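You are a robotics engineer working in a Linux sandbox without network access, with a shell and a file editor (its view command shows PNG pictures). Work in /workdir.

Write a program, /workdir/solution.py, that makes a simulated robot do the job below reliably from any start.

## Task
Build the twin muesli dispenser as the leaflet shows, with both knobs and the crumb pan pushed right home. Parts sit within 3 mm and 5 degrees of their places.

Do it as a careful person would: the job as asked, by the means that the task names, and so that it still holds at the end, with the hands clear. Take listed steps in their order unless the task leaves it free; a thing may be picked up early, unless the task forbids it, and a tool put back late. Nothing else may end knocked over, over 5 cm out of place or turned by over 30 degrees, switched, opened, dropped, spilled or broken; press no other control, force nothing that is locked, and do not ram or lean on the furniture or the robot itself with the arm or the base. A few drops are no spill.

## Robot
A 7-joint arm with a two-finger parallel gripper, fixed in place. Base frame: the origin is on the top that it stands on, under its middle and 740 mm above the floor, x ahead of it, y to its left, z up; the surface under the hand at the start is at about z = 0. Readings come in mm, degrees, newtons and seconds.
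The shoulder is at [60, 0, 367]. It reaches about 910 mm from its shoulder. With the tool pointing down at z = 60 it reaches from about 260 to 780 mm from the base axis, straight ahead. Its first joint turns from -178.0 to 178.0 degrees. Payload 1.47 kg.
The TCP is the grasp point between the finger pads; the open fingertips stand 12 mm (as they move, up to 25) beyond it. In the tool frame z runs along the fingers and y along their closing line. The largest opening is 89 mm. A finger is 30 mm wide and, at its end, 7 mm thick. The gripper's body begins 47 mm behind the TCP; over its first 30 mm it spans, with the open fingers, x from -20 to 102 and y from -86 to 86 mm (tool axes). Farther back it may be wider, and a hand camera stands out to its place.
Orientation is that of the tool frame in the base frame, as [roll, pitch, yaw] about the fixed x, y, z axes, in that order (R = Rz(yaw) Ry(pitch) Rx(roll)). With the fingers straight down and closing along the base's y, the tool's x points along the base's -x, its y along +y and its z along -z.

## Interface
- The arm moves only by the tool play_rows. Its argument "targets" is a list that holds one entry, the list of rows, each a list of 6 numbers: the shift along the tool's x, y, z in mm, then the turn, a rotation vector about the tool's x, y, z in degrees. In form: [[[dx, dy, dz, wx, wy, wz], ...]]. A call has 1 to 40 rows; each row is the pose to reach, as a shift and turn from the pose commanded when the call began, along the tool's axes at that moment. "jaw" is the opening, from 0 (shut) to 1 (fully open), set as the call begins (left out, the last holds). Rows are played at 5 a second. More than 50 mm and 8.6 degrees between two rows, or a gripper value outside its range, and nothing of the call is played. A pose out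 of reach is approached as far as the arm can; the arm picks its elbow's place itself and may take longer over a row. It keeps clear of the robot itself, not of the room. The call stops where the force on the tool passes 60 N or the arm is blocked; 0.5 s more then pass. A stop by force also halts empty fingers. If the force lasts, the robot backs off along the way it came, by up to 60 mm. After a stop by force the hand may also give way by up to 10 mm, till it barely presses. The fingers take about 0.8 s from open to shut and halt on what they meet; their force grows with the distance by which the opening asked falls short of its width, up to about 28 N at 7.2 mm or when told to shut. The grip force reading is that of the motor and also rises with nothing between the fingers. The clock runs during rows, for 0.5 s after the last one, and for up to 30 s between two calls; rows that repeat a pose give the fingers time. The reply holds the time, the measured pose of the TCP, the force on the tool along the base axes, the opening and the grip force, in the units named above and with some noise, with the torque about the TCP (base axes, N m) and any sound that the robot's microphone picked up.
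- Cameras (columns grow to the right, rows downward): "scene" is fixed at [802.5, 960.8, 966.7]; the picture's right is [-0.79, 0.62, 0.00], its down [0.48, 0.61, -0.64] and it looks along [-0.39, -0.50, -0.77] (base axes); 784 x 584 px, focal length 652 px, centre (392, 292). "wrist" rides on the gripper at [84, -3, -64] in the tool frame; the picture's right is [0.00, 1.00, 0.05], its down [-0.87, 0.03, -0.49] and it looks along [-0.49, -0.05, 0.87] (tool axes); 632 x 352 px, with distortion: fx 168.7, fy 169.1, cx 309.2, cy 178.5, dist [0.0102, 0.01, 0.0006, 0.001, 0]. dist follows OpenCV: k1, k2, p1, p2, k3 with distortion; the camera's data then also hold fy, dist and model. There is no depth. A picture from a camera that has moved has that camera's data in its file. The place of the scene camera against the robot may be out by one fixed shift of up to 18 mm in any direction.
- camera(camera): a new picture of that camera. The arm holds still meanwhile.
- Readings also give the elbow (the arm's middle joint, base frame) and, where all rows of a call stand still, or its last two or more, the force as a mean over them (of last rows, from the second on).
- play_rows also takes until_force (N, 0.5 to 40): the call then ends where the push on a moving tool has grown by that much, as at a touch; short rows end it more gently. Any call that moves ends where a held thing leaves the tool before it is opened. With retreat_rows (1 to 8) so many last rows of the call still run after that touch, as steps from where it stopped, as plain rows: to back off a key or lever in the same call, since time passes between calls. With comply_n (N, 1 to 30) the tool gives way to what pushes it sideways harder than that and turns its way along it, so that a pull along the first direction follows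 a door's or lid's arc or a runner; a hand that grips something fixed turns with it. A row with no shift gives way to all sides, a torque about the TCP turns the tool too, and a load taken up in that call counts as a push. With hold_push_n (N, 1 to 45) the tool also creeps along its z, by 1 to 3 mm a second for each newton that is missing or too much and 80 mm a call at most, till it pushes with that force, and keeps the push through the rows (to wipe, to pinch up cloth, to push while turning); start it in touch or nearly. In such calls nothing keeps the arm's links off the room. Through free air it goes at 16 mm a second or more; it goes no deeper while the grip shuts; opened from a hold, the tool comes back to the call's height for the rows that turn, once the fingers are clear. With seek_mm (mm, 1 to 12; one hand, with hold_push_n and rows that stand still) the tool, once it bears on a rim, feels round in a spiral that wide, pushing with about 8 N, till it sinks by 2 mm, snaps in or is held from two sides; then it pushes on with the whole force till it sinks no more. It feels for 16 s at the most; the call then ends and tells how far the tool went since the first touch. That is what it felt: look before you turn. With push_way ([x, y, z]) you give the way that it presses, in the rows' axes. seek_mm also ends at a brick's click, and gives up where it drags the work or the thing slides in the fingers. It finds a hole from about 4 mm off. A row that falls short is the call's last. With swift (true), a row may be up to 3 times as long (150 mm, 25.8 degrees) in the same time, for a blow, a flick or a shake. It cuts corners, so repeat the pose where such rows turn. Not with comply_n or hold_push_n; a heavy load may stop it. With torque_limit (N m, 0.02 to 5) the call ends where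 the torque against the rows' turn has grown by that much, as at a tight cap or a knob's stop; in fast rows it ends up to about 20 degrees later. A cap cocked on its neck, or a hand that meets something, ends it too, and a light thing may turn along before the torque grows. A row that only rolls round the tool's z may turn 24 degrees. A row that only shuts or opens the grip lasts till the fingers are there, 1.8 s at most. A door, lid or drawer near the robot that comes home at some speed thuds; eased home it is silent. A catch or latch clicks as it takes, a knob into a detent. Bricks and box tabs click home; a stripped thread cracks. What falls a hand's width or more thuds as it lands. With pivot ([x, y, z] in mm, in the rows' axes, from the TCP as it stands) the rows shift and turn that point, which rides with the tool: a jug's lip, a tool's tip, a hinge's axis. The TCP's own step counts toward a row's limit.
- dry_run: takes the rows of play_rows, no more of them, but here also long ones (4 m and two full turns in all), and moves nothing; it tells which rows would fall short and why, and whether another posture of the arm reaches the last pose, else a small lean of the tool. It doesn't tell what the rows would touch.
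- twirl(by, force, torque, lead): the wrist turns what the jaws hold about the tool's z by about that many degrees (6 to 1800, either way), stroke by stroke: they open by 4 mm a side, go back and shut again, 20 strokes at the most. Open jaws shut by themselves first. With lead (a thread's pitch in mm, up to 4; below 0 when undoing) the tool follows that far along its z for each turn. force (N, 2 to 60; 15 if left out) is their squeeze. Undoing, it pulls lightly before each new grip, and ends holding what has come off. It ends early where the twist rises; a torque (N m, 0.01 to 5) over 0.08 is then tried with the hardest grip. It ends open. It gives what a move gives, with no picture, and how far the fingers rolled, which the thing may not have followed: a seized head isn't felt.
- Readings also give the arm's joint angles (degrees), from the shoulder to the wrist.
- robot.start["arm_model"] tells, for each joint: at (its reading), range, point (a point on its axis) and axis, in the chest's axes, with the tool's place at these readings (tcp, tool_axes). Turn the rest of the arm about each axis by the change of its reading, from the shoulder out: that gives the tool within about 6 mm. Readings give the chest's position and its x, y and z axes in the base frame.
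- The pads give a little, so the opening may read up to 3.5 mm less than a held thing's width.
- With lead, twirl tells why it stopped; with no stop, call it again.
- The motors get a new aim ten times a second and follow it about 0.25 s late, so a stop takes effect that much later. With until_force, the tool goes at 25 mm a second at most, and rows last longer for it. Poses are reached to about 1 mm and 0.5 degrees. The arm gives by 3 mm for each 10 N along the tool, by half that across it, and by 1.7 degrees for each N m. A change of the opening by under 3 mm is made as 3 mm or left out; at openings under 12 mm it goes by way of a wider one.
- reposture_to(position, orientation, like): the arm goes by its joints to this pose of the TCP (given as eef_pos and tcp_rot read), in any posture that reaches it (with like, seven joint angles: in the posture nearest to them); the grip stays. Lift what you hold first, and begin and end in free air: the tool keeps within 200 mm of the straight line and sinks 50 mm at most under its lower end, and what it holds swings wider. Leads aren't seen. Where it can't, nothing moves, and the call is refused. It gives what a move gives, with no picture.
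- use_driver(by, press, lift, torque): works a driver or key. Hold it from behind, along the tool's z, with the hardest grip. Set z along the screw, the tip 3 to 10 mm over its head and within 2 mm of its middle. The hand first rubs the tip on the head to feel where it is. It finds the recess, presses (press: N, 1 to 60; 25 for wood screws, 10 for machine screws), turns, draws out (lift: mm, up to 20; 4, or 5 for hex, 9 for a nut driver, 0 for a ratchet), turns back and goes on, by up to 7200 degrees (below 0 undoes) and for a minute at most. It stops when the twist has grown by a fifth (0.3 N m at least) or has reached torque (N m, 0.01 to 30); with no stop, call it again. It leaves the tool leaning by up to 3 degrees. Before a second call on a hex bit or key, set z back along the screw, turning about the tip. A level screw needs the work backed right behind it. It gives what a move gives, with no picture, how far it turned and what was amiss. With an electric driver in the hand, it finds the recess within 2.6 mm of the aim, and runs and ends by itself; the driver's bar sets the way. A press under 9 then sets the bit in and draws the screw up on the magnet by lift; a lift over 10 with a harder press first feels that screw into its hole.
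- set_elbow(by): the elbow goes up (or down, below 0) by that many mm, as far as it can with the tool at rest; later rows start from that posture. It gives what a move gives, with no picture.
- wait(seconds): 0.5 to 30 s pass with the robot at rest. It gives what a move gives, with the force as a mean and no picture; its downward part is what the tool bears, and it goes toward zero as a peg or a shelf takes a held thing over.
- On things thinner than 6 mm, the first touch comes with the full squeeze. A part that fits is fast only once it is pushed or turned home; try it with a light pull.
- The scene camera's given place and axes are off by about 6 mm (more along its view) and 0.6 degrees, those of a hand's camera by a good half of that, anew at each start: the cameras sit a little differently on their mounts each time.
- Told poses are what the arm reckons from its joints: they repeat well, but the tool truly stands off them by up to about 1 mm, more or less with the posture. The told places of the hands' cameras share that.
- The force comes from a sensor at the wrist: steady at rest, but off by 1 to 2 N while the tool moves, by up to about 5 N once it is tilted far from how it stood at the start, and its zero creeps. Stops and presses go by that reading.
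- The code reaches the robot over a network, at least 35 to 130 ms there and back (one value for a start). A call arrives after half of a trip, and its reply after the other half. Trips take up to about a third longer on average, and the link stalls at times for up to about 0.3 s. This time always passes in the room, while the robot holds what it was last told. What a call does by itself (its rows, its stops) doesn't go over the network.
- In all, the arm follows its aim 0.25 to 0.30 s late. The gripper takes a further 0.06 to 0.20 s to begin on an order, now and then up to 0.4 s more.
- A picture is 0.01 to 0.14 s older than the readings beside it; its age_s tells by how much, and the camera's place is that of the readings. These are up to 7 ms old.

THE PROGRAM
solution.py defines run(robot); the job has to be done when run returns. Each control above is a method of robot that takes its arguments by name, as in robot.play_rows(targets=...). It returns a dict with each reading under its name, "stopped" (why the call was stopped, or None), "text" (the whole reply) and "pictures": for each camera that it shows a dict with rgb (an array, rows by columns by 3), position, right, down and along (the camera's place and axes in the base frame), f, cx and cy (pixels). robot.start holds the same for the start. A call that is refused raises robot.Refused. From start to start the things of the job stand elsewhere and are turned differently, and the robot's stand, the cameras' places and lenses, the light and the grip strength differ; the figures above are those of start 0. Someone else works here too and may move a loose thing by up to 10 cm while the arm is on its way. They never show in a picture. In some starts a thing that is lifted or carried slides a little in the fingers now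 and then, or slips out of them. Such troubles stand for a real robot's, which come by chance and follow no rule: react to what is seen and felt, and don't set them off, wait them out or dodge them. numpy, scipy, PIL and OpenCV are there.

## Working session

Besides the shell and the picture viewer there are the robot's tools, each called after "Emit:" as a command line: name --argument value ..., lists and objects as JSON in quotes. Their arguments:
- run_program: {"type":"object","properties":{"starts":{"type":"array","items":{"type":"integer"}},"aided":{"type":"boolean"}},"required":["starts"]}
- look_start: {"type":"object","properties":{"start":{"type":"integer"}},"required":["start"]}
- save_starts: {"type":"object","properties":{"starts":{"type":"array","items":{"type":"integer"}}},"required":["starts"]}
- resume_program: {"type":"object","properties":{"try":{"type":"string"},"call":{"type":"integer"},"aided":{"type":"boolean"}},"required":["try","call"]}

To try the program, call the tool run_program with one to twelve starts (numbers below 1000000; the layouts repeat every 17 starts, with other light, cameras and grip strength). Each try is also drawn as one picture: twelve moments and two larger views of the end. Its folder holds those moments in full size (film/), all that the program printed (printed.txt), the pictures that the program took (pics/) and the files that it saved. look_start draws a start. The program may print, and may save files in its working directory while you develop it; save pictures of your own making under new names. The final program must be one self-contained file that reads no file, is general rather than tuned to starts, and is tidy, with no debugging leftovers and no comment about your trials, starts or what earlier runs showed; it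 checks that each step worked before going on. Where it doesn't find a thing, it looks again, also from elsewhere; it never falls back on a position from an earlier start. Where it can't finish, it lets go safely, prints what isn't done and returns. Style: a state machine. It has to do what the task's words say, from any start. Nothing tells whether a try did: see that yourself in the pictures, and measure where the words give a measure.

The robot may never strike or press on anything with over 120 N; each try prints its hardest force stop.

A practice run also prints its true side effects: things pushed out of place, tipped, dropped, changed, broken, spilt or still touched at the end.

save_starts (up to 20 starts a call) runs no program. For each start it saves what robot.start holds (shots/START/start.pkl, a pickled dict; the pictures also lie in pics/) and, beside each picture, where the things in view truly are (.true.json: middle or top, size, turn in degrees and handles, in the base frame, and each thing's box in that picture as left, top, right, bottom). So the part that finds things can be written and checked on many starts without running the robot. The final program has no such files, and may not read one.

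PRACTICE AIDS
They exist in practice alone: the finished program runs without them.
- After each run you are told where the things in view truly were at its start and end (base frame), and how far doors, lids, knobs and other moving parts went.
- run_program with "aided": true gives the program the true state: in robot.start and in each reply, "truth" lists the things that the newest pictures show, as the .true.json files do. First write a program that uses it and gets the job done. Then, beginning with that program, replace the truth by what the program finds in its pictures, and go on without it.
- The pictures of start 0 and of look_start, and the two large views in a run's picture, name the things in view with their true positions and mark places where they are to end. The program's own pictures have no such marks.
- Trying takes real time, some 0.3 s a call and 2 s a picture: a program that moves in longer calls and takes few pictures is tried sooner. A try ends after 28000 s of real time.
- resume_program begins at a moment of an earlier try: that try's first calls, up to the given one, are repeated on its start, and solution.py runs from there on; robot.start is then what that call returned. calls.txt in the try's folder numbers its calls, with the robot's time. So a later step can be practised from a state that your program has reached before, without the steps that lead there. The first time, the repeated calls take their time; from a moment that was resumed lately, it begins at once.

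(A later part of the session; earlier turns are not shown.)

```bash
cd /workdir && cat src/60_job.py
```

```text
# --------------------------------------------------------------------------
# The job
# --------------------------------------------------------------------------

State = enum.Enum("State", "SURVEY SEARCH CHOOSE APPROACH GRASP CARRY LOWER THREAD RELEASE STEADY "
                           "WITHDRAW PUSH CHECK REVISIT RECOVER FINISH DONE")

TOUCH = 2.2  # newtons that tell of a touch
DRAG = 1.0  # a level push of so many newtons may already slide the stand
DROOP = 0.9  # mm by which the tip of a held knob hangs low
GIVE = 0.15  # mm by which the arm gives sideways to each newton
PECKS = (0, 1), (0, -1), (1, 0), (-1, 0), (1, 1), (-1, -1), (1, -1), (-1, 1), (0, 0)  # where a seat is tried
PATIENCE = 7  # troubles with one step before the job is given up


class Job:
    """The state machine.  Each state is a method that returns the next state."""

    def __init__(self, robot):
        self.arm = Arm(robot)
        self.world = World(self.arm.mounts)
        self.strategy = Strategy(self.arm, self.world)
        self.plan = self.part = None
        self.step = None  # None while a part is only moved to a better place
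        self.hold = self.first_hold = None  # the tool's pose on the part while it is held: now, and at first
        self.felt = defaultdict(lambda: np.inf)  # by part: how far short of its place it was felt to stop
        self.views = []  # the pictures since anything was last moved
        self.way_back = []  # poses that lead back to free air, the nearest last
        self.revisits = [step for step in STEPS if step.part.endswith("tag")]  # still to be made
        self.troubles = Counter()  # by the number of parts that were seated
        self.fumbles = self.sweeps = 0  # troubles with the present grip; sweeps of the table

    def run(self):
        state = State.SURVEY
        while state is not State.DONE:
            try:
                state = getattr(self, state.name.lower())()
            except (Stuck, self.arm.robot.Refused) as trouble:
                print(f"{state.name}: {trouble}")
                self.troubles[len(self.world.seated)] += 1
                hopeless = max(self.troubles.values()) > PATIENCE + 3
                state = State.FINISH if hopeless else State.RECOVER

    # ---- what the states share

    @property
    def steps_left(self):
        return [step for step in STEPS if step.label not in self.world.seated]

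    @property
    def goal(self):
        goals = self.world.goals(self.step) if self.step else [self.plan.goal]
        return min(goals, key=lambda goal: apart(goal, self.plan.goal)[1])

    @property
    def target(self):
        """The tool's pose with the held part at its goal."""
        return self.goal @ self.hold

    @property
    def legs(self):
        return self.world.legs(self.step) if self.step else self.plan.put.legs

    @property
    def gripping(self):
        """Whether the opening fits the part, which may at first lie askew between the pads."""
        width, skew = self.plan.grip.width, apart(self.plan.take, self.plan.hold)[1]
        return max(1.2, width - 5) < self.arm.gap < width + 3.5 + 0.7 * skew

    def look(self, *cameras):
        """New pictures, which also tell anew how a held part sits in the hand."""
        if self.hold is None:
            return [self.arm.look(camera) for camera in cameras]
        if not self.gripping:
            raise Stuck(f"the {self.part.name} has slipped")
        self.part.pose = self.arm.pose @ inverse(self.hold)
        views = [self.arm.look(camera) for camera in cameras]
        self.world.follow_held(self.part, self.arm.pose @ inverse(self.first_hold), self.arm.gap, views)
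        self.hold = inverse(self.part.pose) @ self.arm.pose
        return views

    def look_down(self, spot, facing, height=HIGH):
        """A picture from above a spot, or from as near to that as the arm gets."""
        chain, planner = self.arm.chain, self.strategy.planner()
        bearing, radius = chain.bearing(spot), np.clip(length((spot - chain.shoulder)[:2]), 290, 660)
        for nearer, side in itertools.product((0, 60 if radius > 450 else -60), (0, -15, 15)):
            cost, ends = planner.viewpoint(chain.around(bearing, radius - nearer, height)
                                           @ turn(z=facing + side - bearing) @ DOWN)
            if cost < 50 and self.route(ends[0][1]):
                self.travel(*ends[0])
                return self.look("wrist")
        return []

    def look_closely(self, thing):
        """Pictures of a thing from two sides."""
        views = []
        for pose, joints in self.strategy.planner().lookouts(thing, 2, self.arm.joints):
            if self.route(joints):
                self.travel(pose, joints)
                views += self.look("wrist")
        return views + self.look("scene")

    def sweep(self):
        """Pictures of the whole table from both cameras, from other places each time."""
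        world, views = self.world, []
        stagger = (0, 70, -70)[self.sweeps % 3]
        height = max(HIGH, *(thing.world(thing.body.corners)[:, 2].max() + 80 for thing in world.built))
        self.sweeps += 1
        self.arm.open_to(WIDEST)
        for facing, spots in ((90, [(-380, -20), (-200, -20), (0, -20), (200, -20)]),
                              (-90, [(100, 130), (400, -60), (200, -130), (-20, -130), (-230, -130), (-430, -80)])):
            for x, y in spots:
                spot = world.stand.world((x + stagger, y - abs(stagger) / 2, 0))
                views += self.look_down(spot, heading(world.stand.pose) + facing, height)
                views += self.look("scene") if abs(x) >= 400 else []
        return views

    def route(self, joints):
        """The stops on the way to a posture, round everything that is known."""
        planner = self.strategy.planner(None if self.hold is None else self.part)
        return planner.route(self.arm.joints, joints, planner.riders(self.arm.gap, self.part, self.hold))

    def travel(self, pose, joints):
        """Goes to a pose in free air."""
        route = self.route(joints)
        if not route:
            raise Stuck("there is no clear way")
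        self.way_back = []
        for stop in route[:-1]:
            self.arm.swing(stop)
        self.arm.swing(joints, pose)

    def close_in(self, visit, contact):
        """Goes gently from free air to a part.  `contact()` gives the tool's pose there, as of the last moment."""
        arm, self.way_back = self.arm, [visit.empty[0]]
        arm.move(shift(*visit.back) @ visit.contact)
        close = shift(*0.7 * visit.back) @ contact()
        self.way_back.append(arm.aim)
        arm.move(close, 10)
        arm.settle(close)
        arm.move_by(-0.7 * visit.back, 4, until_force=5)

    def creep(self, end, way, free, past):
        """Feels along `way` to `past` mm beyond the place `end`, giving way sideways.

        `free` is the force reading without any touch.  Returns how far short of
        `end` the tool was stopped, or None if nothing stopped it.
        """
        arm, rubs, drags = self.arm, 0, 0
        guided = (end - arm.pose[:3, 3]) @ way - 20
        while True:
            push, short = arm.force - free, (end - arm.pose[:3, 3]) @ way
            against, sideways = -push @ way, push - way * (push @ way)
            sideways *= GIVE * (length(sideways) > 0.8)
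            rubs = rubs + 1 if against > TOUCH else 0
            drags = drags + against if against > DRAG and abs(way[2]) < 0.5 else min(3, drags / 2)
            entering = sideways.any() and short > 3
            if rubs > (2 if entering else 0) or drags > (9 if entering else 3):
                return short
            if short < -past:
                return None
            stride = np.clip(short - 1.5, 1.2, 8 if short < guided else 2.2)
            arm.move_by(sideways + (0 if rubs else 1 if against > DRAG or drags > 0.6 else stride) * way)

    def look_ahead(self):
        """A look at the held part and the stand, which must both still be about where the plan has them."""
        views = self.look("wrist", "scene")
        self.world.follow_stand(views)
        if max(apart(self.target, self.plan.put.contact)) > 9:
            raise Stuck("the stand or the part has shifted")
        return views[0]

    def sits(self, part, step, views):
        """Whether the pictures show the part in its seat.  If it was felt home, they have only to bear that out."""
        part.score = self.world.follow_seated(part, step, views)
        distance, angle = misfit(part, self.world.seat(step))
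        felt_home = self.felt[part] < 2.5 and part.name not in PUSH_POINTS
        return part.score > World.FAINT and distance < (7 if felt_home else 3.5) and angle < 5

    # ---- the states

    def survey(self):
        """Finds the stand, and from it how the hand's camera really sits."""
        arm, world, chain = self.arm, self.world, self.arm.chain
        arm.move_by(max(0, HIGH + 20 - arm.pose[2, 3]) * UP, jaw=1.0)
        scene = arm.look("scene")
        centre = scene.eye - scene.told[:3, 2] * scene.eye[2] / scene.told[2, 2]
        radius, views = length((centre - chain.shoulder)[:2]) + 20, []
        for side in (-15, 10, 40, -45, 70, -75):
            spot = chain.around(chain.bearing(centre) + side, radius, 0)
            views += self.look_down(spot[:3, 3], heading(spot))
            if len(views) > 1 and world.find_stand(views, spot[:3, 3]):
                break
        else:
            return State.FINISH
        spot = world.stand.world((-30, -40, 0))
        for side in (-110, 0, 110):
            views += self.look_down(spot, chain.bearing(spot) + side, world.table + 240)
        self.views = views + self.sweep()
        world.calibrate_wrist([view for view in self.views if view.camera == "wrist"])
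        return State.SEARCH

    def search(self):
        """Finds whatever is missing, with a closer look where the pictures leave a doubt."""
        world = self.world
        views, self.views = self.views or self.sweep(), []
        found = world.find_missing(views)
        world.footprints += [thing.world(thing.body.corners) for thing in found if thing.score > World.SURE]
        for thing in found:
            if thing.score < World.SURE:
                closer = self.look_closely(thing)
                world.confirm(thing, closer)
                views += closer[:-1]
        world.find_missing(views)
        world.past = world.past or [view.without(world.things) for view in views]
        missing = [name for name in world.missing() if SHAPES[name].grips]
        if self.step in self.steps_left and self.step.part in missing:  # it may have dropped into its seat
            self.part = Thing(self.step.part, world.seat(self.step), world.stand.size)
            if world.find_seated(self.part, self.step, self.look_closely(self.part)):
                return State.CHECK
        if missing and self.troubles[len(world.seated)] < 3:
            raise Stuck(f"not found: {', '.join(missing)}")
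        return State.CHOOSE

    def choose(self):
        """Picks the next part, its grip and its way."""
        if not self.steps_left:
            return State.FINISH
        if self.revisits and self.steps_left[0].part == "hopper":
            return State.REVISIT
        plan, self.step = self.strategy.next_move(self.steps_left)
        if not plan:
            name = self.steps_left[0].part
            if self.troubles[len(self.world.seated)] >= 3:
                return State.FINISH
            for part in self.world.loose(name):  # it may have been misjudged
                self.world.lose(part)
            raise Stuck(f"there is no way to take the {name}")
        self.plan, self.part, self.fumbles = self.strategy.planner(plan.part).lowered(plan), plan.part, 0
        return State.APPROACH

    def approach(self):
        """Brings the open fingers around the part, looking at it again on the way."""
        arm, world, part, pick = self.arm, self.world, self.part, self.plan.pick

        def contact(views):
            close_up = len(views) == 1  # it shows only a bit of the part, if anything
            if not best_views(part, views, world.things, 1):
                return part.pose @ self.plan.take
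            if world.follow(part, views) < World.SURE:
                world.relocate(part, views + self.look("scene") if close_up else views)
            if part.score < (0.1 if close_up else World.FAINT):
                world.lose(part)
                raise Stuck(f"the {part.name} is gone")
            pose = part.pose @ self.plan.take
            if max(apart(pose, pick.contact)) > 6:
                raise Stuck(f"the {part.name} is not where it was")
            return pose

        self.strategy.shunned.append(pick.contact)
        self.travel(*pick.empty)
        arm.open_to(pick.opening)
        views = self.look("wrist", "scene")
        if world.follow_others(part, views):
            raise Stuck("something has been moved")
        contact(views)
        self.close_in(pick, lambda: contact(self.look("wrist")))
        contact(self.look("wrist"))
        return State.GRASP

    def grasp(self):
        """Shuts the fingers and lifts the part clear."""
        arm, plan = self.arm, self.plan
        if plan.grip.shallow:  # feel for the ground first
            arm.open_to(plan.grip.width + 5)
            free = arm.force
            self.creep(arm.pose[:3, 3], -UP, free, 4)
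            arm.move_by((0.5 + 2 * GIVE * (arm.force - free)[2]) * UP)
        arm.open_to(0)
        if not self.gripping:
            arm.open_to(plan.pick.opening)
            if self.part.name == "pan":  # then its handle is on the other side
                self.part.pose = self.part.pose @ HALF_TURN
            raise Stuck(f"the fingers did not close on the {self.part.name}")
        # The pads centre and square the part, but leave it as it is in their own plane.
        off = inverse(self.part.pose @ plan.take) @ arm.pose
        self.hold = self.first_hold = plan.hold @ shift(*off[:3, 3] * (1, 0, 1)) @ turn(y=turn_vector(off)[1])
        self.part.views, self.part.askew, self.way_back = [], False, [plan.pick.loaded[0]]
        self.felt.pop(self.part, None)
        for leg in plan.pick.legs:
            arm.move_by(leg, 6)
        arm.move(plan.pick.loaded[0], 20)
        return State.CARRY

    def carry(self):
        """Takes the part to just outside its seat."""
        arm, step, world = self.arm, self.step, self.world
        self.travel(*self.plan.put.loaded)
        views, self.way_back = [self.look_ahead()], [arm.aim]
        for offset in np.cumsum(self.legs, 0)[::-1]:
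            arm.move(shift(*offset) @ self.target, 5, until_force=6)
            self.way_back.append(arm.aim)
        views.append(self.look_ahead())
        if step:
            world.follow_stand(views)
            if step.into in world.seated:
                refit(world.seated[step.into], views, world.things, (0.6, 0.6, 0, 0, 0, 0.6), (4, 3, 2, 1.5))
        return State.THREAD if step and step.part == "knob" else State.LOWER

    def lower(self):
        """Feels the part down to its place.  Where it meets a rim, tries a little to each side."""
        arm, step, depth, target = self.arm, self.step, self.legs[0][2], self.target
        arm.settle(shift(z=max(depth - 3, 0.5)) @ target)
        free, slack = arm.force, np.clip(0.23 * depth, 5, 8) if step else 10
        for attempt, (x, y) in enumerate(PECKS):
            short = self.creep(target[:3, 3], -UP, free, 9)
            if step and not step.short and attempt % 4 == 0 and (short or 0) > 0.65 * slack and self.gripping:
                arm.seek(-UP)
                short = self.creep(target[:3, 3], -UP, free, 9)
            if short is None or not self.gripping:
                break
            if short < slack:
                self.felt[self.part] = short
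                arm.move_by(0.5 * UP)
                if step and step.part.endswith("tag"):
                    self.centre(free)
                return State.RELEASE
            arm.move_by(4 * UP)
            arm.settle(shift(*self.world.stand.pose[:3, :3] @ (1.5 * x, -1.5 * y, short + 3)) @ target)
        raise Stuck(f"the {self.part.name} does not go in")

    def thread(self):
        """Feels a knob's shaft into its wheel.  A miss slides the stand, so a look follows each try."""
        arm, world, short = self.arm, self.world, length(self.legs[0]) - 6
        free, rise = arm.force, DROOP + np.clip(self.felt.get(world.seated[self.step.into], 0), -1.5, 2)
        mouth = 43 * self.part.size
        for attempt, (x, z) in enumerate([(0, 0), *PECKS]):
            way, spread = world.stand.pose[:3, 1], 2.4 if short > mouth else 1.3
            arm.settle(shift(*world.stand.pose[:3, :3] @ (spread * x, -short - 3, spread * z + rise)) @ self.target)
            twistable = np.inf if attempt > 1 or "knob" in world.dropped else mouth
            while 8 < (self.creep(self.target[:3, 3], way, free, 5) or 0) < twistable and self.twist(way, free):
                pass
            arm.move_by(-0.5 * way)
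            world.follow_stand(self.look("wrist", "scene"))
            short = self.felt[self.part] = (self.target - arm.pose)[:3, 3] @ way
            if short < 8:
                return State.RELEASE
            arm.move_by(-3.5 * way)
        raise Stuck("the knob does not go in")

    def twist(self, way, free):
        """Rolls a pressed knob to and fro until its flats meet those of the wheel.  Tells whether it went on."""
        def roll(angle):
            axis = shift(*(arm.pose @ inverse(self.hold))[:3, 3])
            arm.move(axis @ turn(*way * angle) @ inverse(axis) @ arm.aim)

        arm, rolled, freed = self.arm, 0, False
        for angle in (8, 16, 24, 32, 16, 0, -8, -16, -24, -32):
            if not freed:
                roll(angle - rolled)
                rolled, eased = angle, (free - arm.force) @ way < DRAG
                freed = eased and self.creep(arm.pose[:3, 3] + 7 * way, way, free, 0) is None
        roll(-rolled)
        return freed

    def centre(self, free):
        """Feels for both walls of a tag's slot and stops midway, where the tag cannot tip far."""
        arm, back, walls = self.arm, self.world.stand.pose[:3, 1], []
        foot = carry(inverse(arm.pose) @ self.goal, (0, 0, 6))
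        arm.inch(0.5 * UP, lambda: (arm.force - free)[2] < 0.8)
        arm.move_by(0.5 * UP)
        for way in (back, -back):
            arm.inch(0.3 * way, lambda: (free - arm.force) @ way > 0.8)
            walls.append(carry(arm.pose, foot) @ back)
        self.walls = walls[:]  # DEV
        for _ in range(5):
            off = np.mean(walls) - carry(arm.pose, foot) @ back
            if abs(off) > 0.2:  # the joints stick in a move this small, so it is made with a hop
                target = shift(*off * back) @ arm.aim
                arm.trace([shift(z=height) @ target for height in (1.5, 1.5, 0)])
                self.walls.append(carry(arm.pose, foot) @ back)  # DEV

    def release(self):
        """Opens the fingers."""
        self.part.pose, self.hold = self.arm.pose @ inverse(self.hold), None
        self.arm.open_to(self.plan.put.opening)
        return State.STEADY if self.step and self.step.part.endswith("tag") else State.WITHDRAW

    def steady(self):
        """With the open fingers around a tag in its slot, sets it upright again if it has tipped."""
        arm = self.arm
        for limit in (2.4, 2.4, 2.7, 3, 3.5):
            if abs(self.world.sway(self.part, self.step, *self.look("wrist"))) < limit:
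                break
            free = arm.force
            arm.open_to(0)
            with contextlib.suppress(Stuck):
                self.centre(free)
            arm.open_to(self.plan.put.opening)
        return State.WITHDRAW

    def withdraw(self):
        """Draws the open fingers away."""
        arm, put, step = self.arm, self.plan.put, self.step
        self.way_back = [put.empty[0]]
        arm.move_by(put.back, 10)
        self.views = self.look("wrist")
        arm.move(put.empty[0])
        if step and step.part in PUSH_POINTS and (step.short or self.felt[self.part] > 1.5):
            return State.PUSH
        return State.CHECK

    def push(self):
        """Pushes the pan or a knob home with the shut fingertips."""
        def home():
            return part.at(world.seat(self.step)).world(PUSH_POINTS[part.name])

        arm, part, world = self.arm, self.part, self.world
        world.follow_stand(self.views)
        way = world.stand.pose[:3, 1]
        stroke = max(1, (home() - part.world(PUSH_POINTS[part.name])) @ way) * way
        push = self.strategy.planner(part).push(home() - stroke, stroke)
        if not push:
            return State.CHECK
        arm.open_to(0)
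        self.travel(*push.empty)
        self.way_back = [push.empty[0]]
        arm.move(shift(*push.back) @ push.contact, 15)
        self.way_back.append(arm.aim)
        free, end, before = arm.force, push.contact[:3, 3] + stroke, home()
        for friction in (0, 0.7, 1.4):  # as long as the stand stays put, an early stop is only friction
            short = self.creep(end, way, free - friction * way, 5) or 0
            if short > 3:
                world.follow_stand(self.look("wrist", "scene"))
            if short <= 3 or length(home() - before) > 3:
                break
        part.pose = shift(*-way * max(0, short)) @ world.seat(self.step)
        arm.move(self.way_back.pop(), 10)
        self.views = self.look("wrist")
        arm.move(push.empty[0])
        return State.CHECK

    def check(self):
        """Makes sure that the part sits right; if it does not, it counts as loose again."""
        world, part, step = self.world, self.part, self.step
        self.views += self.look("wrist", "scene")
        if not step:
            part.pose = self.plan.goal
            if world.follow(part, self.views) < World.SURE:
                world.relocate(part, self.views)
            self.troubles[len(world.seated)] += 0.5
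            return State.RECOVER
        world.follow_stand(self.views)
        if self.sits(part, step, self.views) or self.sits(part, step, self.views + self.look_closely(part)):
            part.pose, part.views, world.seated[step.label] = world.seat(step), [], part
            return State.CHOOSE
        return self.mend()

    def revisit(self):
        """Brings the open fingers around a tag again, since fitting the knobs may have shaken it."""
        arm, self.step = self.arm, self.revisits.pop()
        self.part = tag = self.world.seated[self.step.label]
        plan = self.strategy.planner(tag).transfer(tag, [tag.pose], self.world.legs(self.step), [])
        if not plan:
            return State.CHOOSE
        self.plan = plan
        self.travel(*plan.put.empty)
        arm.open_to(plan.put.opening)
        self.world.follow_stand(self.look("wrist", "scene"))
        if max(apart(tag.pose, plan.goal)) > 4:
            raise Stuck("the stand has shifted")
        self.close_in(plan.put, lambda: tag.pose @ plan.hold)
        return State.STEADY

    def mend(self):
        """The state that sees to a part that does not sit right."""
        world, part = self.world, self.part
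        print(f"the {self.step.label} does not sit right")
        self.troubles[len(world.seated)] += 1
        off = (part.middle - part.at(world.seat(self.step)).middle) @ world.stand.pose[:3, :3]
        if part.score < World.FAINT:
            world.lose(part)
        elif part.name in PUSH_POINTS and length(off[::2]) < 4 and self.troubles[len(world.seated)] < 4:
            return State.PUSH
        part.askew = True
        return State.RECOVER

    def recover(self):
        """Backs out into free air, and decides how to go on."""
        arm, world = self.arm, self.world
        weary = self.troubles[len(world.seated)] > PATIENCE
        self.views = []
        if self.hold is not None:
            with contextlib.suppress(Stuck):  # after a sudden stop the arm may not be at its aim
                arm.open_to(0)
            if not self.gripping:
                if self.way_back and self.step and apart(arm.pose, self.plan.put.contact)[0] < 60:
                    return State.RELEASE
                self.hold = None
                world.lose(self.part)
        while self.way_back:
            arm.move(self.way_back.pop(), 10)
        if self.hold is not None:
            return self.carry_on(weary)
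        if weary:
            return State.FINISH
        if not world.scene_known:
            return State.SURVEY
        return State.SEARCH if any(SHAPES[name].grips for name in world.missing()) else State.CHOOSE

    def carry_on(self, weary):
        """Plans anew where the held part goes: to its goal, or else onto the table."""
        self.fumbles += 1
        put = self.strategy.planner(self.part).visit(self.part.at(self.goal), self.hold, self.plan.grip.width, self.legs)
        if put and not weary and self.fumbles % 3:
            self.plan = self.plan._replace(put=put)
        else:
            self.plan, self.step = self.strategy.setting_down(self.plan, self.hold), None
        return State.CARRY

    def finish(self):
        """Sets down what is still held, takes the hand clear, and tells how far the job got."""
        arm = self.arm
        if self.hold is not None:
            with contextlib.suppress(Stuck):
                arm.move_by((self.world.table - arm.pose[2, 3]) * UP, 5, until_force=4)
            with contextlib.suppress(Stuck):
                arm.open_to(self.plan.pick.opening)
                arm.move_by(-STAND_OFF * arm.pose[:3, 2], 10)
        with contextlib.suppress(Stuck):
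            arm.move_by(60 * UP, 5, until_force=8)
        if self.steps_left:
            print("Not fitted:", ", ".join(step.label for step in self.steps_left))
        else:
            print("The dispenser is built.")
        return State.DONE


def run(robot):
    Job(robot).run()
```

```bash
cd /workdir && cat src/37_world.py
```

```text
class World:
    """What is known about the table and everything on it."""

    # In the order in which they are sought: the plainest first.
    STOCK = {"chute": 2, "wheel": 2, "lid": 2, "leaflet": 1, "pan": 1, "rest": 2, "holder": 2,
             "hopper": 2, "knob": 2, "muesli tag": 1, "granola tag": 1}
    SMALL = "tag", "knob"
    SURE, LIKELY, FAINT = 0.5, 0.36, 0.27  # levels of `match`

    def __init__(self, mounts):
        self.mounts, self.stand, self.things = mounts, None, []
        self.seated = {}  # the fitted parts, by the labels of their steps
        self.dropped = set()  # the kinds of which a part has fallen, so that it may lie any way
        self.past = []  # the first pictures of the table, less the things that were on it
        self.footprints = []  # points that are known to be on the table
        self.scene_known = False  # whether the scene camera's mount has been fitted

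    @property
    def table(self):
        return self.stand.pose[2, 3] if self.stand else 0.0

    @property
    def built(self):
        return [self.stand, *self.seated.values()]

    def named(self, *names):
        return [thing for thing in self.things if thing.name in names]

    def others(self, thing):
        return [other for other in self.things if other is not thing]

    def loose(self, name):
        return [thing for thing in self.named(name) if thing not in self.seated.values()]

    def seat(self, step):
        """Where a step's part belongs, going by the part that takes it."""
        for host in STEPS:
            if host.label == step.into and host.label in self.seated:
                return self.seated[host.label].frame(inverse(host.seat) @ step.seat)
        return self.stand.frame(step.seat)

    def goals(self, step):
        """The poses in which the hand may leave a step's part."""
        return [self.seat(step) @ shift(y=-step.short) @ twin for twin in SHAPES[step.part].twins]

    def legs(self, step):
        """The legs of a step in the base frame; without a step, those for setting a part aside."""
        return np.array(step.legs if step else [(0, 0, 25)]) @ self.stand.pose[:3, :3].T * self.stand.size

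    def table_spots(self, outline):
        """Places where a thing with this outline would be well on the table."""
        spots = grid(self.stand.pose, 600, 300, 20)
        sides = ConvexHull(np.vstack(self.footprints)[:, :2]).equations
        reach = 0.8 * (outline @ sides[:, :2].T).max(0)
        return spots[(spots[:, :2] @ sides[:, :2].T + sides[:, 2] + reach).max(1) < 0]

    def missing(self):
        return [name for name, count in self.STOCK.items() if len(self.named(name)) < count]

    def lose(self, part):
        self.things.remove(part)
        self.dropped.add(part.name)

    def find_stand(self, views, near):
        turns, spots = [turn(z=angle) for angle in range(0, 360, 3)], grid(shift(*near), 250, 250, 7)
        stands = [guess for size in (0.94, 0.98, 1.02, 1.06)
                  for guess in guesses(Thing("stand", SAME, size), turns, spots, views, [], 2)]
        for stand in stands:
            refit(stand, views, [], (8, 8, 6, 0, 0, 3, 0.03), (5, 4, 3, 2, 1.5))
        stands = [stand for stand in stands if match(stand, views, []) > self.LIKELY]
        if stands:
            self.stand = max(stands, key=lambda stand: match(stand, views, []))
            self.things = [self.stand]
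        return bool(stands)

    def calibrate_wrist(self, views):
        """Fits the stand and the wrist camera's mount to views taken with the hand wide open."""
        fingers, pairs, scores = Shape(finger_solids(round(WIDEST)), 4), [], 0
        offsets = np.vstack([grid(shift(z=z), 8, 8, 1) for z in range(-16, 17)])
        for view in views:
            hand = Thing("fingers", view.robot_parts[0].pose, body=fingers.body)
            hand.shape = fingers
            pairs.append((hand, view))
            scores += rough_match(hand, hand.pose[None], -offsets @ view.told[:3, :3].T, view)
        mount = self.mounts["wrist"] @ shift(*offsets[scores.argmax()])
        stand, pose, size = self.stand, self.stand.pose, self.stand.size

        def apply(values):
            self.mounts["wrist"] = mount @ nudge(values)
            stand.pose, stand.size = pose @ nudge(values[6:]), size + values[12]

        apply(np.zeros(13))
        refit(stand, views, [], (8, 8, 8, 0, 0, 2, 0.03), (6, 5, 4, 3))
        pose, size = stand.pose, stand.size
        fit_edges(pairs + [(stand, view) for view in views], self.things, apply,
                  (2, 2, 3, 0.4, 0.4, 0.4, 5, 5, 5, 0, 0, 2, 0.03), (3, 3, 2.5, 2, 2, 1.5, 1.2))

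    def calibrate_scene(self, views):
        """Fits the scene camera's mount to the things that the wrist camera has placed."""
        def score(mount):
            self.mounts["scene"] = mount
            return sum(rough_match(thing, thing.pose[None], np.zeros((1, 3)), views[-1]).sum()
                       for thing in self.things)

        start = max((shift(*spot) for spot in grid(SAME, 42, 42, 6)), key=score)

        def apply(values):
            self.mounts["scene"] = start @ nudge(values)

        fit_edges(list(itertools.product(self.things, views)), self.things, apply,
                  (15, 15, 20, 0.8, 0.8, 0.8), (6, 5, 4, 3, 2, 2, 1.5))
        self.scene_known = True

    def areas(self, name, spots):
        """These spots of the table, and the higher ones among them at which such a thing may lie."""
        tops, spots = [], spots[PEDESTAL.body.distance(spots + (0, 0, 85)) > -10]
        for host in self.things if name in self.dropped else self.named("rest") * name.endswith(self.SMALL):
            for middle, half_x, half_y in host.shape.ledges:
                under = (np.abs(host.local(spots) - middle)[:, :2] < (half_x, half_y)).all(1)
                if under.any():
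                    tops.append(grid(host.frame(shift(*middle)), half_x + 6, half_y + 7, 3))
                    spots = spots[~under | (middle[2] > 20)]
        if name in self.dropped:
            gaps = np.min([thing.body.distance(thing.local(spots)) for thing in self.things], 0)
            tops.append(spots[gaps < SHAPES[name].body.radius] + (0, 0, 9))
        return [area for area in (spots, *tops) if len(area)]

    def sightings(self, model, rest, spots, views, others, count):
        """Things like the model, lying in one way, where the views suggest them."""
        turns = resting_turns(model, rest, 440 / (model.body.radius + 10))
        tries = [guess for area in self.areas(model.name, spots)
                 for guess in guesses(model, turns, area, views, others, count)]
        if len(model.shape.twins) == 1:
            tries += [model.at(guess.pose @ HALF_TURN) for guess in tries[:4]]
        if model.name == "hopper" and rest is model.shape.rests[0]:
            tries += [model.at(holder.frame(shift(z=9))) for holder in self.named("holder")
                      if holder.pose[2, 2] > 0 and length(spots - holder.middle).min() < 20]
        shown = [(guess, best_views(guess, views, others, 6)) for guess in tries]
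        found = [self.settled(guess, best, others) for guess, best in shown if len(best) > min(2, len(views) / 4)]
        if model.name in self.dropped:
            found = [way for thing in found for way in self.supported(thing, others)]
        return found

    def supported(self, thing, others):
        """What may be true of a level sighting: itself, the same leaning on something, or nothing."""
        bed = self.bedded(thing, others)
        if bed.askew:
            return [self.settled(guess, thing.views, others) for guess in (bed.at(thing.pose), bed)]
        return [thing] if thing.foot < bed.foot + 2.5 else []

    def bedded(self, thing, others):
        """The thing as it would come to lie on the table and on whatever else is under it."""
        points, middle = thing.world(thinned(thing.shape.skin, 400)), thing.world(thing.shape.core.mean(0))
        levels = np.arange(max(self.table, thing.foot - 30), thing.foot + 32)
        columns, ground = points[:, None] * (1, 1, 0) + np.outer(levels - 1.7, (0, 0, 1)), levels[0]
        for other in others:
            if length(other.middle - middle) < other.body.radius + thing.body.radius + 30:
                inside = other.body.distance(other.local(columns)) < -1.2
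                ground = np.maximum(ground, np.where(inside, levels, levels[0]).max(1))
        arms = np.column_stack([np.ones(len(points)), (points - middle)[:, :2]])
        rise, x, y = linprog((1, 0, 0), -arms, points[:, 2] - ground, bounds=[(None, None), *[(-0.7, 0.7)] * 2]).x
        bed = thing.at(shift(*middle + (0, 0, rise)) @ turn(*np.degrees([y, -x])) @ shift(*-middle) @ thing.pose)
        bed.askew = np.hypot(x, y) > 0.03
        return bed

    def settled(self, thing, views, others):
        """The thing, fitted to the views and scored by them."""
        refit(thing, views, others, (5, 5, 4, 6, 6, 5) if thing.askew else (5, 5, 0.5, 0, 0, 5), (3.5, 2.5, 2, 1.5))
        thing.views, thing.score = views, match(thing, views, others)
        if thing.name == "pan":  # only the handle tells its front from its back
            thing.score += 0.3 * (handle_match(thing, views, others) - 0.3)
        strayed = thing.name.endswith(self.SMALL) and thing.foot < self.table + 3
        if thing.askew or (strayed and thing.name not in self.dropped):
            thing.score *= 0.87  # so many poses offer many chance likenesses
        if thing.name in self.dropped:  # what showed at that place before the fall is something else
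            thing.score -= max(0, match(thing, best_views(thing, self.past, others, 4), others) - self.FAINT)
            if thing.name.endswith("tag"):
                thing.score *= 0.6 + 0.4 * ramp(lettering(thing, views, others), -0.12, 0.08)
        return thing

    def quarter_turns(self, tag, others):
        """Sightings like this one, but with each other edge of the tag as its foot."""
        middle = shift(*tag.body.middle)
        return [self.settled(tag.at(tag.frame(middle @ turn(y=angle) @ inverse(middle))), tag.views, others)
                for angle in (90, 180, 270)]

    def sift(self, found, others, count):
        """The best of the sightings that can all be true."""
        def distinct(things):
            chosen = []
            for thing in sorted(things, key=lambda thing: -thing.score):
                if not any(self.clash(thing, other) for other in [*others, *chosen]):
                    chosen.append(thing)
            return chosen

        best = distinct(found)[:count + 2]
        nearby = [self.settled(thing.at(shift(*turn(z=angle)[:3, 0] * 4) @ thing.pose), thing.views, others)
                  for thing in best for angle in range(0, 360, 72)]
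        self.log = [thing.score for thing in distinct(best + nearby)]  # DEV
        return distinct(best + nearby)[:count]

    def find(self, name, views, spots, others, count):
        """Up to so many things of one kind that the views show at these spots."""
        model, found = Thing(name, SAME, self.stand.size), []
        views = [view.without(others) for view in views]
        for rest in model.shape.rests:
            found = self.sift(found + self.sightings(model, rest, spots, views, others, 4 + 3 * count), others, count)
            if sum(thing.score > self.SURE for thing in found) == count and name not in self.dropped:
                break
        if found and name in self.dropped and name.endswith("tag"):
            found = self.sift(found + self.quarter_turns(found[0], others), others, count)
        for thing in found:
            thing.views = [view.source for view in thing.views]
        return [thing for thing in found if thing.score > self.FAINT]

    def find_missing(self, views):
        """Adds the missing things that the views show, and returns them."""
        known, spots = len(self.things), grid(self.stand.pose @ shift(y=30), 650, 320, 5)
        for name in self.missing():
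            usable = [view for view in views if view.camera == "wrist" or self.scene_known]
            if name == "leaflet":
                self.calibrate_scene([view for view in views if view.camera == "scene"])
                self.find_leaflet(views)
            else:
                self.things += self.find(name, usable, spots, self.things, self.STOCK[name] - len(self.named(name)))
        return self.things[known:]

    def find_seated(self, part, step, views):
        """Adds a missing part if the views show it at or near its seat.  Tells whether they do."""
        views = [view.without(self.things) for view in views]
        self.follow_seated(part, step, views)
        if match(part, views, self.things) > self.LIKELY:
            self.things.append(part)
        return part in self.things

    def confirm(self, thing, views):
        """Keeps a doubtful thing only if closer views show it, and as they show it."""
        self.things.remove(thing)
        found = self.find(thing.name, views + thing.views, self.near(thing, 24, 3), self.things, 1)
        self.things += [thing for thing in found if thing.score > self.LIKELY]

    def near(self, thing, reach, step):
        """Spots of the table around a thing."""
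        return grid(shift(*thing.middle[:2], self.table), reach, reach, step)

    def clash(self, thing, other):
        """Whether two things cannot both be where they seem to be."""
        if (thing.shape.hue == "wood") != (other.shape.hue == "wood"):
            return False
        if thing.name in self.dropped and thing.name != other.name:
            return other.body.distance(other.local(thing.world(thing.shape.core))).min() < -3.5
        return (length(thing.middle - other.middle) < 20
                or max(overlap(thing, other), overlap(other, thing)) > 5)

    def find_leaflet(self, views):
        turns = [turn(z=heading(self.stand.pose) + angle) for angle in np.arange(-6, 7, 1.5)]
        spots = grid(self.stand.pose @ shift(y=250), 600, 200, 7)
        boards = [guess for size in (0.92, 0.95, 0.98, 1.01, 1.04, 1.07)
                  for guess in guesses(Thing("leaflet", SAME, size), turns, spots, views, [], 1)]
        for board in boards:
            refit(board, views, self.things, (8, 8, 0, 0, 0, 2, 0.03), (5, 4, 3, 2, 1.5))
            board.score = match(board, views, self.things)
        boards.sort(key=lambda board: -board.score)
        self.things += [board for board in boards[:1] if board.score > self.LIKELY]

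    def follow(self, thing, views):
        """Finds a loose thing anew at about its place.  Tells how well it shows."""
        others = self.others(thing)
        thing.views = views + best_views(thing, thing.views, others, 3)
        refit(thing, thing.views, others, (3, 3, *[2 * thing.askew] * 3, 3), (4, 3, 2, 1.5))
        thing.score = match(thing, views, others, by_colour=False)
        return thing.score

    def relocate(self, thing, views):
        """Moves a thing to a place nearby if the views show it much better there."""
        here = match(thing, views, self.others(thing), by_colour=False)
        for moved in self.find(thing.name, views, self.near(thing, 112, 4), self.others(thing), 1):
            if moved.score > max(here + 0.1, self.LIKELY) and (here < self.LIKELY or self.clash(moved, thing)):
                thing.pose, thing.views, thing.score = nearest_twin(moved, thing.pose), moved.views, moved.score

    def follow_others(self, part, views):
        """Finds the other loose things that have been moved.  Tells whether there are any."""
        moved = False
        for thing in self.things:
            if thing is not part and thing not in self.built and thing.name != "leaflet":
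                points, others, pose = thing.world(thing.shape.core), self.others(thing), thing.pose
                showing = [view for view in views if view.sees(points, others).mean() * view.detail(thing.middle) > 0.35]
                thing.score = max((match(thing, [view], others, by_colour=False) for view in showing), default=1)
                if thing.score < self.FAINT:
                    self.relocate(thing, views)
                    moved |= thing.pose is not pose
        return moved

    def follow_held(self, part, taken, gap, views):
        """Finds out how far the part has slid or swung from the pose `taken`.  Tells how well it shows."""
        def fitted(pose, play):
            guess = part.at(pose)
            refit(guess, views, others, (play, 0.05, 2 + play, 0.1, 1.5 + play, spin), (4, 3, 2, 1.5), pads)
            doubt = 0.005 * min(12, sum(mismatch(guess, part.pose))) + 0.007 * play
            skin = carry(inverse(tool), guess.world(part.shape.skin))
            pinched = (np.abs(np.abs(skin - (0, 0, fingertip(gap) - 20)) - (0, gap / 2, 0)) < (15, 5, 20)).all(1).any()
            guess.score = pinched * match(guess, views, others, by_colour=False) - doubt
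            return guess

        tool, others, spin = views[0].robot_parts[0].pose, self.others(part), 3 if part.name == "lid" else 0.1
        pads = tool @ shift(z=15) @ turn(y=np.degrees(np.arctan2(-tool[2, 0], -tool[2, 2])))
        found = [fitted(part.pose, 0.1)]
        for enough, play, moves in (
                (1, 0.1, ([0], range(0, 31, 5), (0, -7, 7))),
                (self.LIKELY if part.shape.clear else self.SURE, 3, ((-9, -4, 4, 9), (0, 6, 12), (-6, 6))),
                (self.FAINT if part.shape.clear else self.LIKELY, 4, ([0], (0, 8, 16), range(-96, 97, 8)))):
            if all(guess.score < enough for guess in found):
                found += [fitted(pads @ shift(side, 0, slide) @ turn(y=swing) @ inverse(pads) @ taken, play)
                          for side, slide, swing in itertools.product(*moves)]
        best = max(found, key=lambda guess: guess.score)
        self.seen = best.pose  # DEV
        if best.score > max(0.22, match(part, views, others, by_colour=False)) and max(mismatch(best, part.pose)) > 1.3:
            part.pose = nearest_twin(best, part.pose)
        return best.score

    def follow_stand(self, views):
        """Finds the stand anew, with all that is fitted to it: it slides easily.

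        A held part may block the wrist camera, so only the scene camera can tell that it is elsewhere.
        """
        def fitted(guess):
            riders = [thing.at(guess.pose @ inverse(self.stand.pose) @ thing.pose) for thing in self.built[1:]]
            refit(guess, views, loose + riders, (3, 3, 0, 0, 0, 1.5), (7, 5, 3, 2, 1.5))
            guess.score = max(match(guess, shown, loose + riders) for shown in (views, scenes))
            return guess

        loose = [thing for thing in self.things if thing not in self.built]
        scenes = [view for view in views if view.camera == "scene"]
        stand = fitted(self.stand.at(self.stand.pose))
        if scenes and stand.score < self.SURE:
            turns = [turn(z=heading(stand.pose) + angle) for angle in range(-40, 41, 2)]
            for guess in map(fitted, guesses(stand, turns, self.near(stand, 112, 4), scenes, [], 4)):
                if guess.score > max(stand.score, self.LIKELY) + 0.1:
                    stand = guess
        if stand.score > self.LIKELY:
            slide = stand.pose @ inverse(self.stand.pose)
            for thing in self.built:
                thing.pose = slide @ thing.pose
        return stand.score

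    def sway(self, tag, step, view):
        """By how many degrees a tag leans in its slot, going by a picture of it edge-on."""
        def score(angle):
            poses = [self.seat(step) @ shift(y=side) @ turn(x=angle) for side in np.arange(-2, 2.1, 0.4)]
            return max(match(tag.at(pose), [view], self.others(tag), by_colour=False) for pose in poses)

        angles = np.arange(-8, 9)
        return np.average(angles, weights=np.exp(60 * np.array([score(angle) for angle in angles])))

    def follow_seated(self, part, step, views):
        """Finds how a part sits at or near its seat.  Tells how well it shows."""
        seat, way, others, found = self.seat(step), unit(self.legs(step)[-1]), self.others(part), []
        pivot = shift(*part.at(seat).middle - seat[:3, 3]) @ seat
        poses = [shift(*way * out) @ pivot @ turn(y=tilt) @ inverse(pivot) @ seat
                 for out, tilt in ((0, 0), (5, 0), (11, 0), (20, 0), (6, -15), (6, 15))]
        for guess in map(part.at, [part.pose, *poses]):
            refit(guess, views, others, (2, 2, 2, 2, 2, 2), (4, 3, 2, 1.5))
            doubt = 0.004 * min(sum(misfit(guess, pose)) for pose in (seat, part.pose))
            found.append((match(guess, views, others, by_colour=False) - doubt, guess))
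        score, best = max(found, key=lambda entry: entry[0])
        part.pose, part.views = best.pose, views
        return score
```

```bash
cd /workdir && cat src/20_parts.py
```

```text
# --------------------------------------------------------------------------
# The things on the table, at nominal size
# --------------------------------------------------------------------------

# A way to hold a part.  `frame` is the place between the pads (y: the closing
# line, z: along the fingers), about whose y the tool may lean by up to `span`.
# `bites` are the lengths by which the fingertips may pass that place, the best first.
# A `shallow` grip takes the edges of a flat thing with the pads' foremost corners.
Grip = namedtuple("Grip", "frame width bites cost shallow span", defaults=[False, 180])

SAME, HALF_TURN, DOWN = np.eye(4), turn(z=180), turn(x=180)


class Shape:
    """One kind of thing.

    `twins` are the turns that leave it looking the same, `rests` the ways in
    which it can lie (the usual one first), and `hue` names its colour.  Other things
    can lie on its `ledges`, each given by its middle, half its width and half its depth.
    What tips over easily is given a wider `berth` by the hand.
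    """

    def __init__(self, solids, spacing, twins=(SAME,), rests=(SAME,), grips=(), hue=None,
                 clear=False, ledges=(), berth=0):
        self.body = Body(solids)
        self.twins, self.grips, self.hue, self.clear, self.ledges = twins, grips, hue, clear, ledges
        self.rests = [shift(z=-carry(rest, self.body.corners)[:, 2].min())
                      @ shift(*-carry(rest, self.body.middle)[:2]) @ rest for rest in rests]
        self.outline = Outline(self.body, spacing)
        self.skin = self.body.skin(max(4.0, 1.4 * spacing))
        self.bounds = self.skin + berth * np.sign(self.skin - self.body.middle)
        cloud = np.random.default_rng(0).uniform(self.skin.min(0), self.skin.max(0), (600, 3))
        self.core = cloud[self.body.distance(cloud) < 0][:60]


def stand_shape():
    solids = [box(-160, 160, -85, 85, 0, 8.5), box(-160, 160, 61, 71.5, 8.5, 111.6),
              box(-160, 160, -35, -7, 111.6, 125), box(-160, 160, 27, 71.5, 111.6, 125),
              box(-48, 48, -7, 27, 111.6, 125)]
    for side in (-1, 1):
        solids += [box(side * 88, side * 160, -7, 27, 111.6, 125),
                   box(side * 106.7, side * 112.7, -85, 58, 8.5, 16.5)]
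        solids += [wall + (side * 128.2, -24, 0)
                   for wall in walls((28.7, 5.6, 125), (28.7, 5.6, 137), 3)]
    return Shape(solids, 4, ledges=[((0, 18, 125), 160, 53), ((0, 0, 8.5), 160, 85)])


def pan_shape():
    rim = loft(oblong(104, 54, 4.5), oblong(100, 50, 4.5), oblong(105, 55, 14), oblong(102.5, 52.5, 14))
    solids = [box(-104, 104, -54, 54, 0, 4.5), box(-25, 25, -54.5, -50.5, 2, 36.3)]
    solids += [rim[rim[:, axis] * side > 0] for axis in (0, 1) for side in (-1, 1)]
    return Shape(solids, 2.5, grips=[Grip(shift(0, -52.5, 27) @ DOWN, 4, (10, 4), 0)])


def tag_shape(hue):
    solids = [loft(oblong(24, 1.2, 0), oblong(25, 2, 2), oblong(25, 2, 45))]
    grips = [Grip(shift(x, 0, 38) @ DOWN, 4, (15, 8, 3), abs(x)) for x in (0, -12, 12, -24, 24)]
    grips += [Grip(shift(z=35) @ turn(z=90) @ DOWN, 50, (10,), 30)]
    grips += [Grip(shift(0, 4, z) @ turn(x=90) @ turn(z=90), 50, (4,), 40 + abs(z - 34), True) for z in (34, 40, 22, 8)]
    grips += [Grip(shift(x, 4, 22.5) @ turn(x=90), 45, (4,), 60 + abs(x), True) for x in (0, -18, 18)]
    return Shape(solids, 1.5, (SAME, HALF_TURN), (SAME, turn(x=90)), grips, hue, berth=2.5)


def chute_shape():
    solids = [loft(oblong(17.4, 14.4, 0), oblong(19.4, 16.4, 3), oblong(19.4, 16.4, 24)),
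              box(-28, 28, -23, 23, 24, 27)]
    for side in (-1, 1):
        solids += [box(side * 25, side * 28, -23, 23, 24, 94), box(-28, 28, side * 20, side * 23, 24, 45.5)]
        solids += [box(end * 8.6, end * 28, side * 20, side * 23, 45.5, 94) for end in (-1, 1)]
    grips = [Grip(shift(z=76) @ turn(z=90) @ DOWN, 56, (16, 6, -4), 0), Grip(shift(z=76) @ DOWN, 46, (16, 6, -4), 3)]
    grips += [Grip(shift(26.5, 0, 86) @ turn(z=90) @ DOWN, 3, (10, 4), 20),
              Grip(shift(0, 21.5, 86) @ DOWN, 3, (10, 4), 20)]
    return Shape(solids, 2, (SAME, HALF_TURN), (SAME, turn(x=90), turn(y=90), DOWN), grips, "red")


def wheel_shape():
    """Its axle lies along y."""
    solids = [carry(turn(x=90), loft(circle(8, -28), circle(8, 28)))]
    solids += [carry(turn(y=angle), box(-22.5, 22.5, -18.5, 18.5, -1.5, 1.5)) for angle in (0, 60, 120)]
    twins = [turn(y=angle) @ end for angle in range(0, 360, 60) for end in (SAME, HALF_TURN)]
    grips = [Grip(DOWN, 56, (11, 8), 0), Grip(turn(x=90), 40.5, (11,), 15), Grip(turn(z=90) @ DOWN, 45, (11,), 20)]
    return Shape(solids, 2, twins, (SAME, turn(x=90)), grips, "blue")


def knob_shape():
    """Its shaft points along y, from the outer face of its head."""
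    shaft = carry(turn(z=30), loft(circle(4.6, 24, 6), circle(4.6, 67, 6), circle(2.7, 72, 6)))
    solids = [loft(circle(9, 0), circle(9, 0.8)), loft(circle(15.5, 0.8), circle(15.5, 24)), shaft]
    grips = [Grip(shift(y=y) @ turn(y=roll) @ turn(z=90) @ DOWN, 31.5, (9, 5), cost + abs(roll) / 10)
             for roll in (0, -15, 15, 30) for y, cost in ((1, 0), (12, 10))]
    return Shape([carry(turn(x=-90), solid) for solid in solids], 1.5,
                 [turn(y=angle) for angle in range(0, 360, 60)], (SAME, turn(x=90)), grips, "dark")


def hopper_shape():
    solids = [box(-24.4, 24.4, -19.4, 19.4, 0, 17), loft(oblong(24.4, 19.4, 17), oblong(55, 42.5, 48.5))]
    solids += walls((55, 42.5, 48.5), (55, 42.5, 149), 3)
    grips = [Grip(shift(x, 41, 134) @ DOWN, 3, (15, 6), abs(x) / 3) for x in (0, -20, 20)]
    grips += [Grip(shift(53.5, y, 134) @ turn(z=90) @ DOWN, 3, (15, 6), 4 + abs(y) / 3) for y in (0, -12, 12)]
    grips += [Grip(shift(z=-2) @ turn(z=angle), width, (17, 11), 20, span=90) for angle, width in ((0, 38.8), (90, 48.8))]
    return Shape(solids, 2.5, (SAME, HALF_TURN), (SAME, turn(x=90), turn(y=90), DOWN), grips, clear=True)


def lid_shape():
    solids = [loft(oblong(49.3, 36.8, 0), oblong(51.3, 38.8, 2), oblong(51.3, 38.8, 8)),
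              box(-57, 57, -44.5, 44.5, 8, 11),
              loft(circle(6, 11), circle(6, 22)), loft(circle(11, 22), circle(11, 33))]
    grips = [Grip(shift(z=27.5) @ turn(z=angle) @ DOWN, 22, (11, 5), 0) for angle in range(0, 180, 15)]
    return Shape(solids, 2, (SAME, HALF_TURN), grips=grips, ledges=[((0, 0, 11), 57, 44)])


def rest_shape():
    solids = [box(-56.5, 56.5, -40, 40, 0, 6), box(-53.2, -25.2, 19.2, 28.4, 6, 17),
              box(-53.2, -44.2, 19.2, 28.4, 17, 23), box(-34.2, -25.2, 19.2, 28.4, 17, 23)]
    solids += [wall + (25.7, -20.3, 0) for wall in walls((28.6, 5.6, 6), (28.6, 5.6, 18), 3)]
    return Shape(solids, 3, hue="wood", ledges=[((0, 0, 6), 60, 44)])


def holder_shape():
    solids = [box(-50, 50, -40, 40, 0, 5.5)] + walls((35.5, 30.8, 5.5), (35.5, 30.8, 23), 10.3)
    return Shape(solids, 3, (SAME, HALF_TURN), (SAME, DOWN), hue="wood")


def leaflet_shape():
    board = loft(oblong(221.5, 1.5, 0) + (0, -100, 0), oblong(221.5, 1.5, 280) + (0, 50, 0))
    return Shape([box(-221.5, 221.5, -101.5, 101.5, 0, 3), board], 8)


SHAPES = {
    "stand": stand_shape(), "pan": pan_shape(),
    "muesli tag": tag_shape("green"), "granola tag": tag_shape("orange"),
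    "chute": chute_shape(), "wheel": wheel_shape(), "knob": knob_shape(),
    "hopper": hopper_shape(), "lid": lid_shape(), "rest": rest_shape(), "holder": holder_shape(),
    "leaflet": leaflet_shape(),
}

# The leaflet's steps.  Each part has its `seat` on the stand (x: to the right as
# seen from the front, y: to the back) and goes `into` another.  Where the hand has
# no room at the seat, it sets the part down `short` of it, to the front.  The
# `legs` lead from there out into the open; the part comes in along them.
Step = namedtuple("Step", "label part seat into legs short", defaults=[0])
SIDES = (("left", -68), ("right", 68))
STEPS = [
    Step("crumb pan", "pan", shift(0, 5, 10), "stand", [(0, 0, 21), (0, -60, 0)], 55),
    Step("muesli tag", "muesli tag", shift(-128.2, -24, 125), "stand", [(0, 0, 26)]),
    Step("granola tag", "granola tag", shift(128.2, -24, 125), "stand", [(0, 0, 26)]),
    *[Step(f"{side} chute", "chute", shift(x, 10, 101), "stand", [(0, 0, 38)]) for side, x in SIDES],
    *[Step(f"{side} wheel", "wheel", shift(x, 10, 154.5), f"{side} chute", [(0, 0, 76)]) for side, x in SIDES],
    *[Step(f"{side} knob", "knob", shift(x, -40.5, 154.5), f"{side} wheel", [(0, -57, 0)]) for side, x in SIDES],
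    *[Step(f"{side} hopper", "hopper", shift(x, 10, 181), f"{side} chute", [(0, 0, 28)]) for side, x in SIDES],
    *[Step(f"{side} lid", "lid", shift(x, 10, 322), f"{side} hopper", [(0, 0, 22)]) for side, x in SIDES],
]
# The parts that are pushed home, and the point on each that takes the push.
PUSH_POINTS = {"pan": (0, -54.5, 20), "knob": (0, 0, 0)}


class Thing:
    """A shape at a place and a size."""

    def __init__(self, name, pose, size=1.0, body=None, askew=False):
        self.name, self.pose, self.size = name, pose, size
        self.shape = SHAPES.get(name)
        self.body = body or self.shape.body
        self.askew = askew  # whether it leans on something, rather than lying in one of its ways
        self.views, self.score = [], 0  # the best pictures of it at this place, and how well they show it

    def at(self, pose):
        return Thing(self.name, pose, self.size, self.body, self.askew)

    def world(self, points):
        return carry(self.pose, np.asarray(points, float) * self.size)

    def local(self, points):
        return carry(inverse(self.pose), points) / self.size

    def frame(self, nominal):
        """Where a pose that is given on the nominal shape lies."""
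        return self.pose @ shift(*nominal[:3, 3] * (self.size - 1)) @ nominal

    @property
    def middle(self):
        return self.world(self.body.middle)

    @property
    def foot(self):
        return self.world(self.body.corners)[:, 2].min()

    def hides(self, points, eye):
        """Which of the points it hides from the eye."""
        rays, middle = unit(points - eye), self.middle - eye
        near = length(middle - (rays @ middle)[:, None] * rays) < self.body.radius * self.size
        index = np.flatnonzero(near)
        for first in range(0, len(index), 4000):
            batch = index[first:first + 4000]
            near[batch] = self.body.hides(self.local(points[batch]), self.local(eye))
        return near
```

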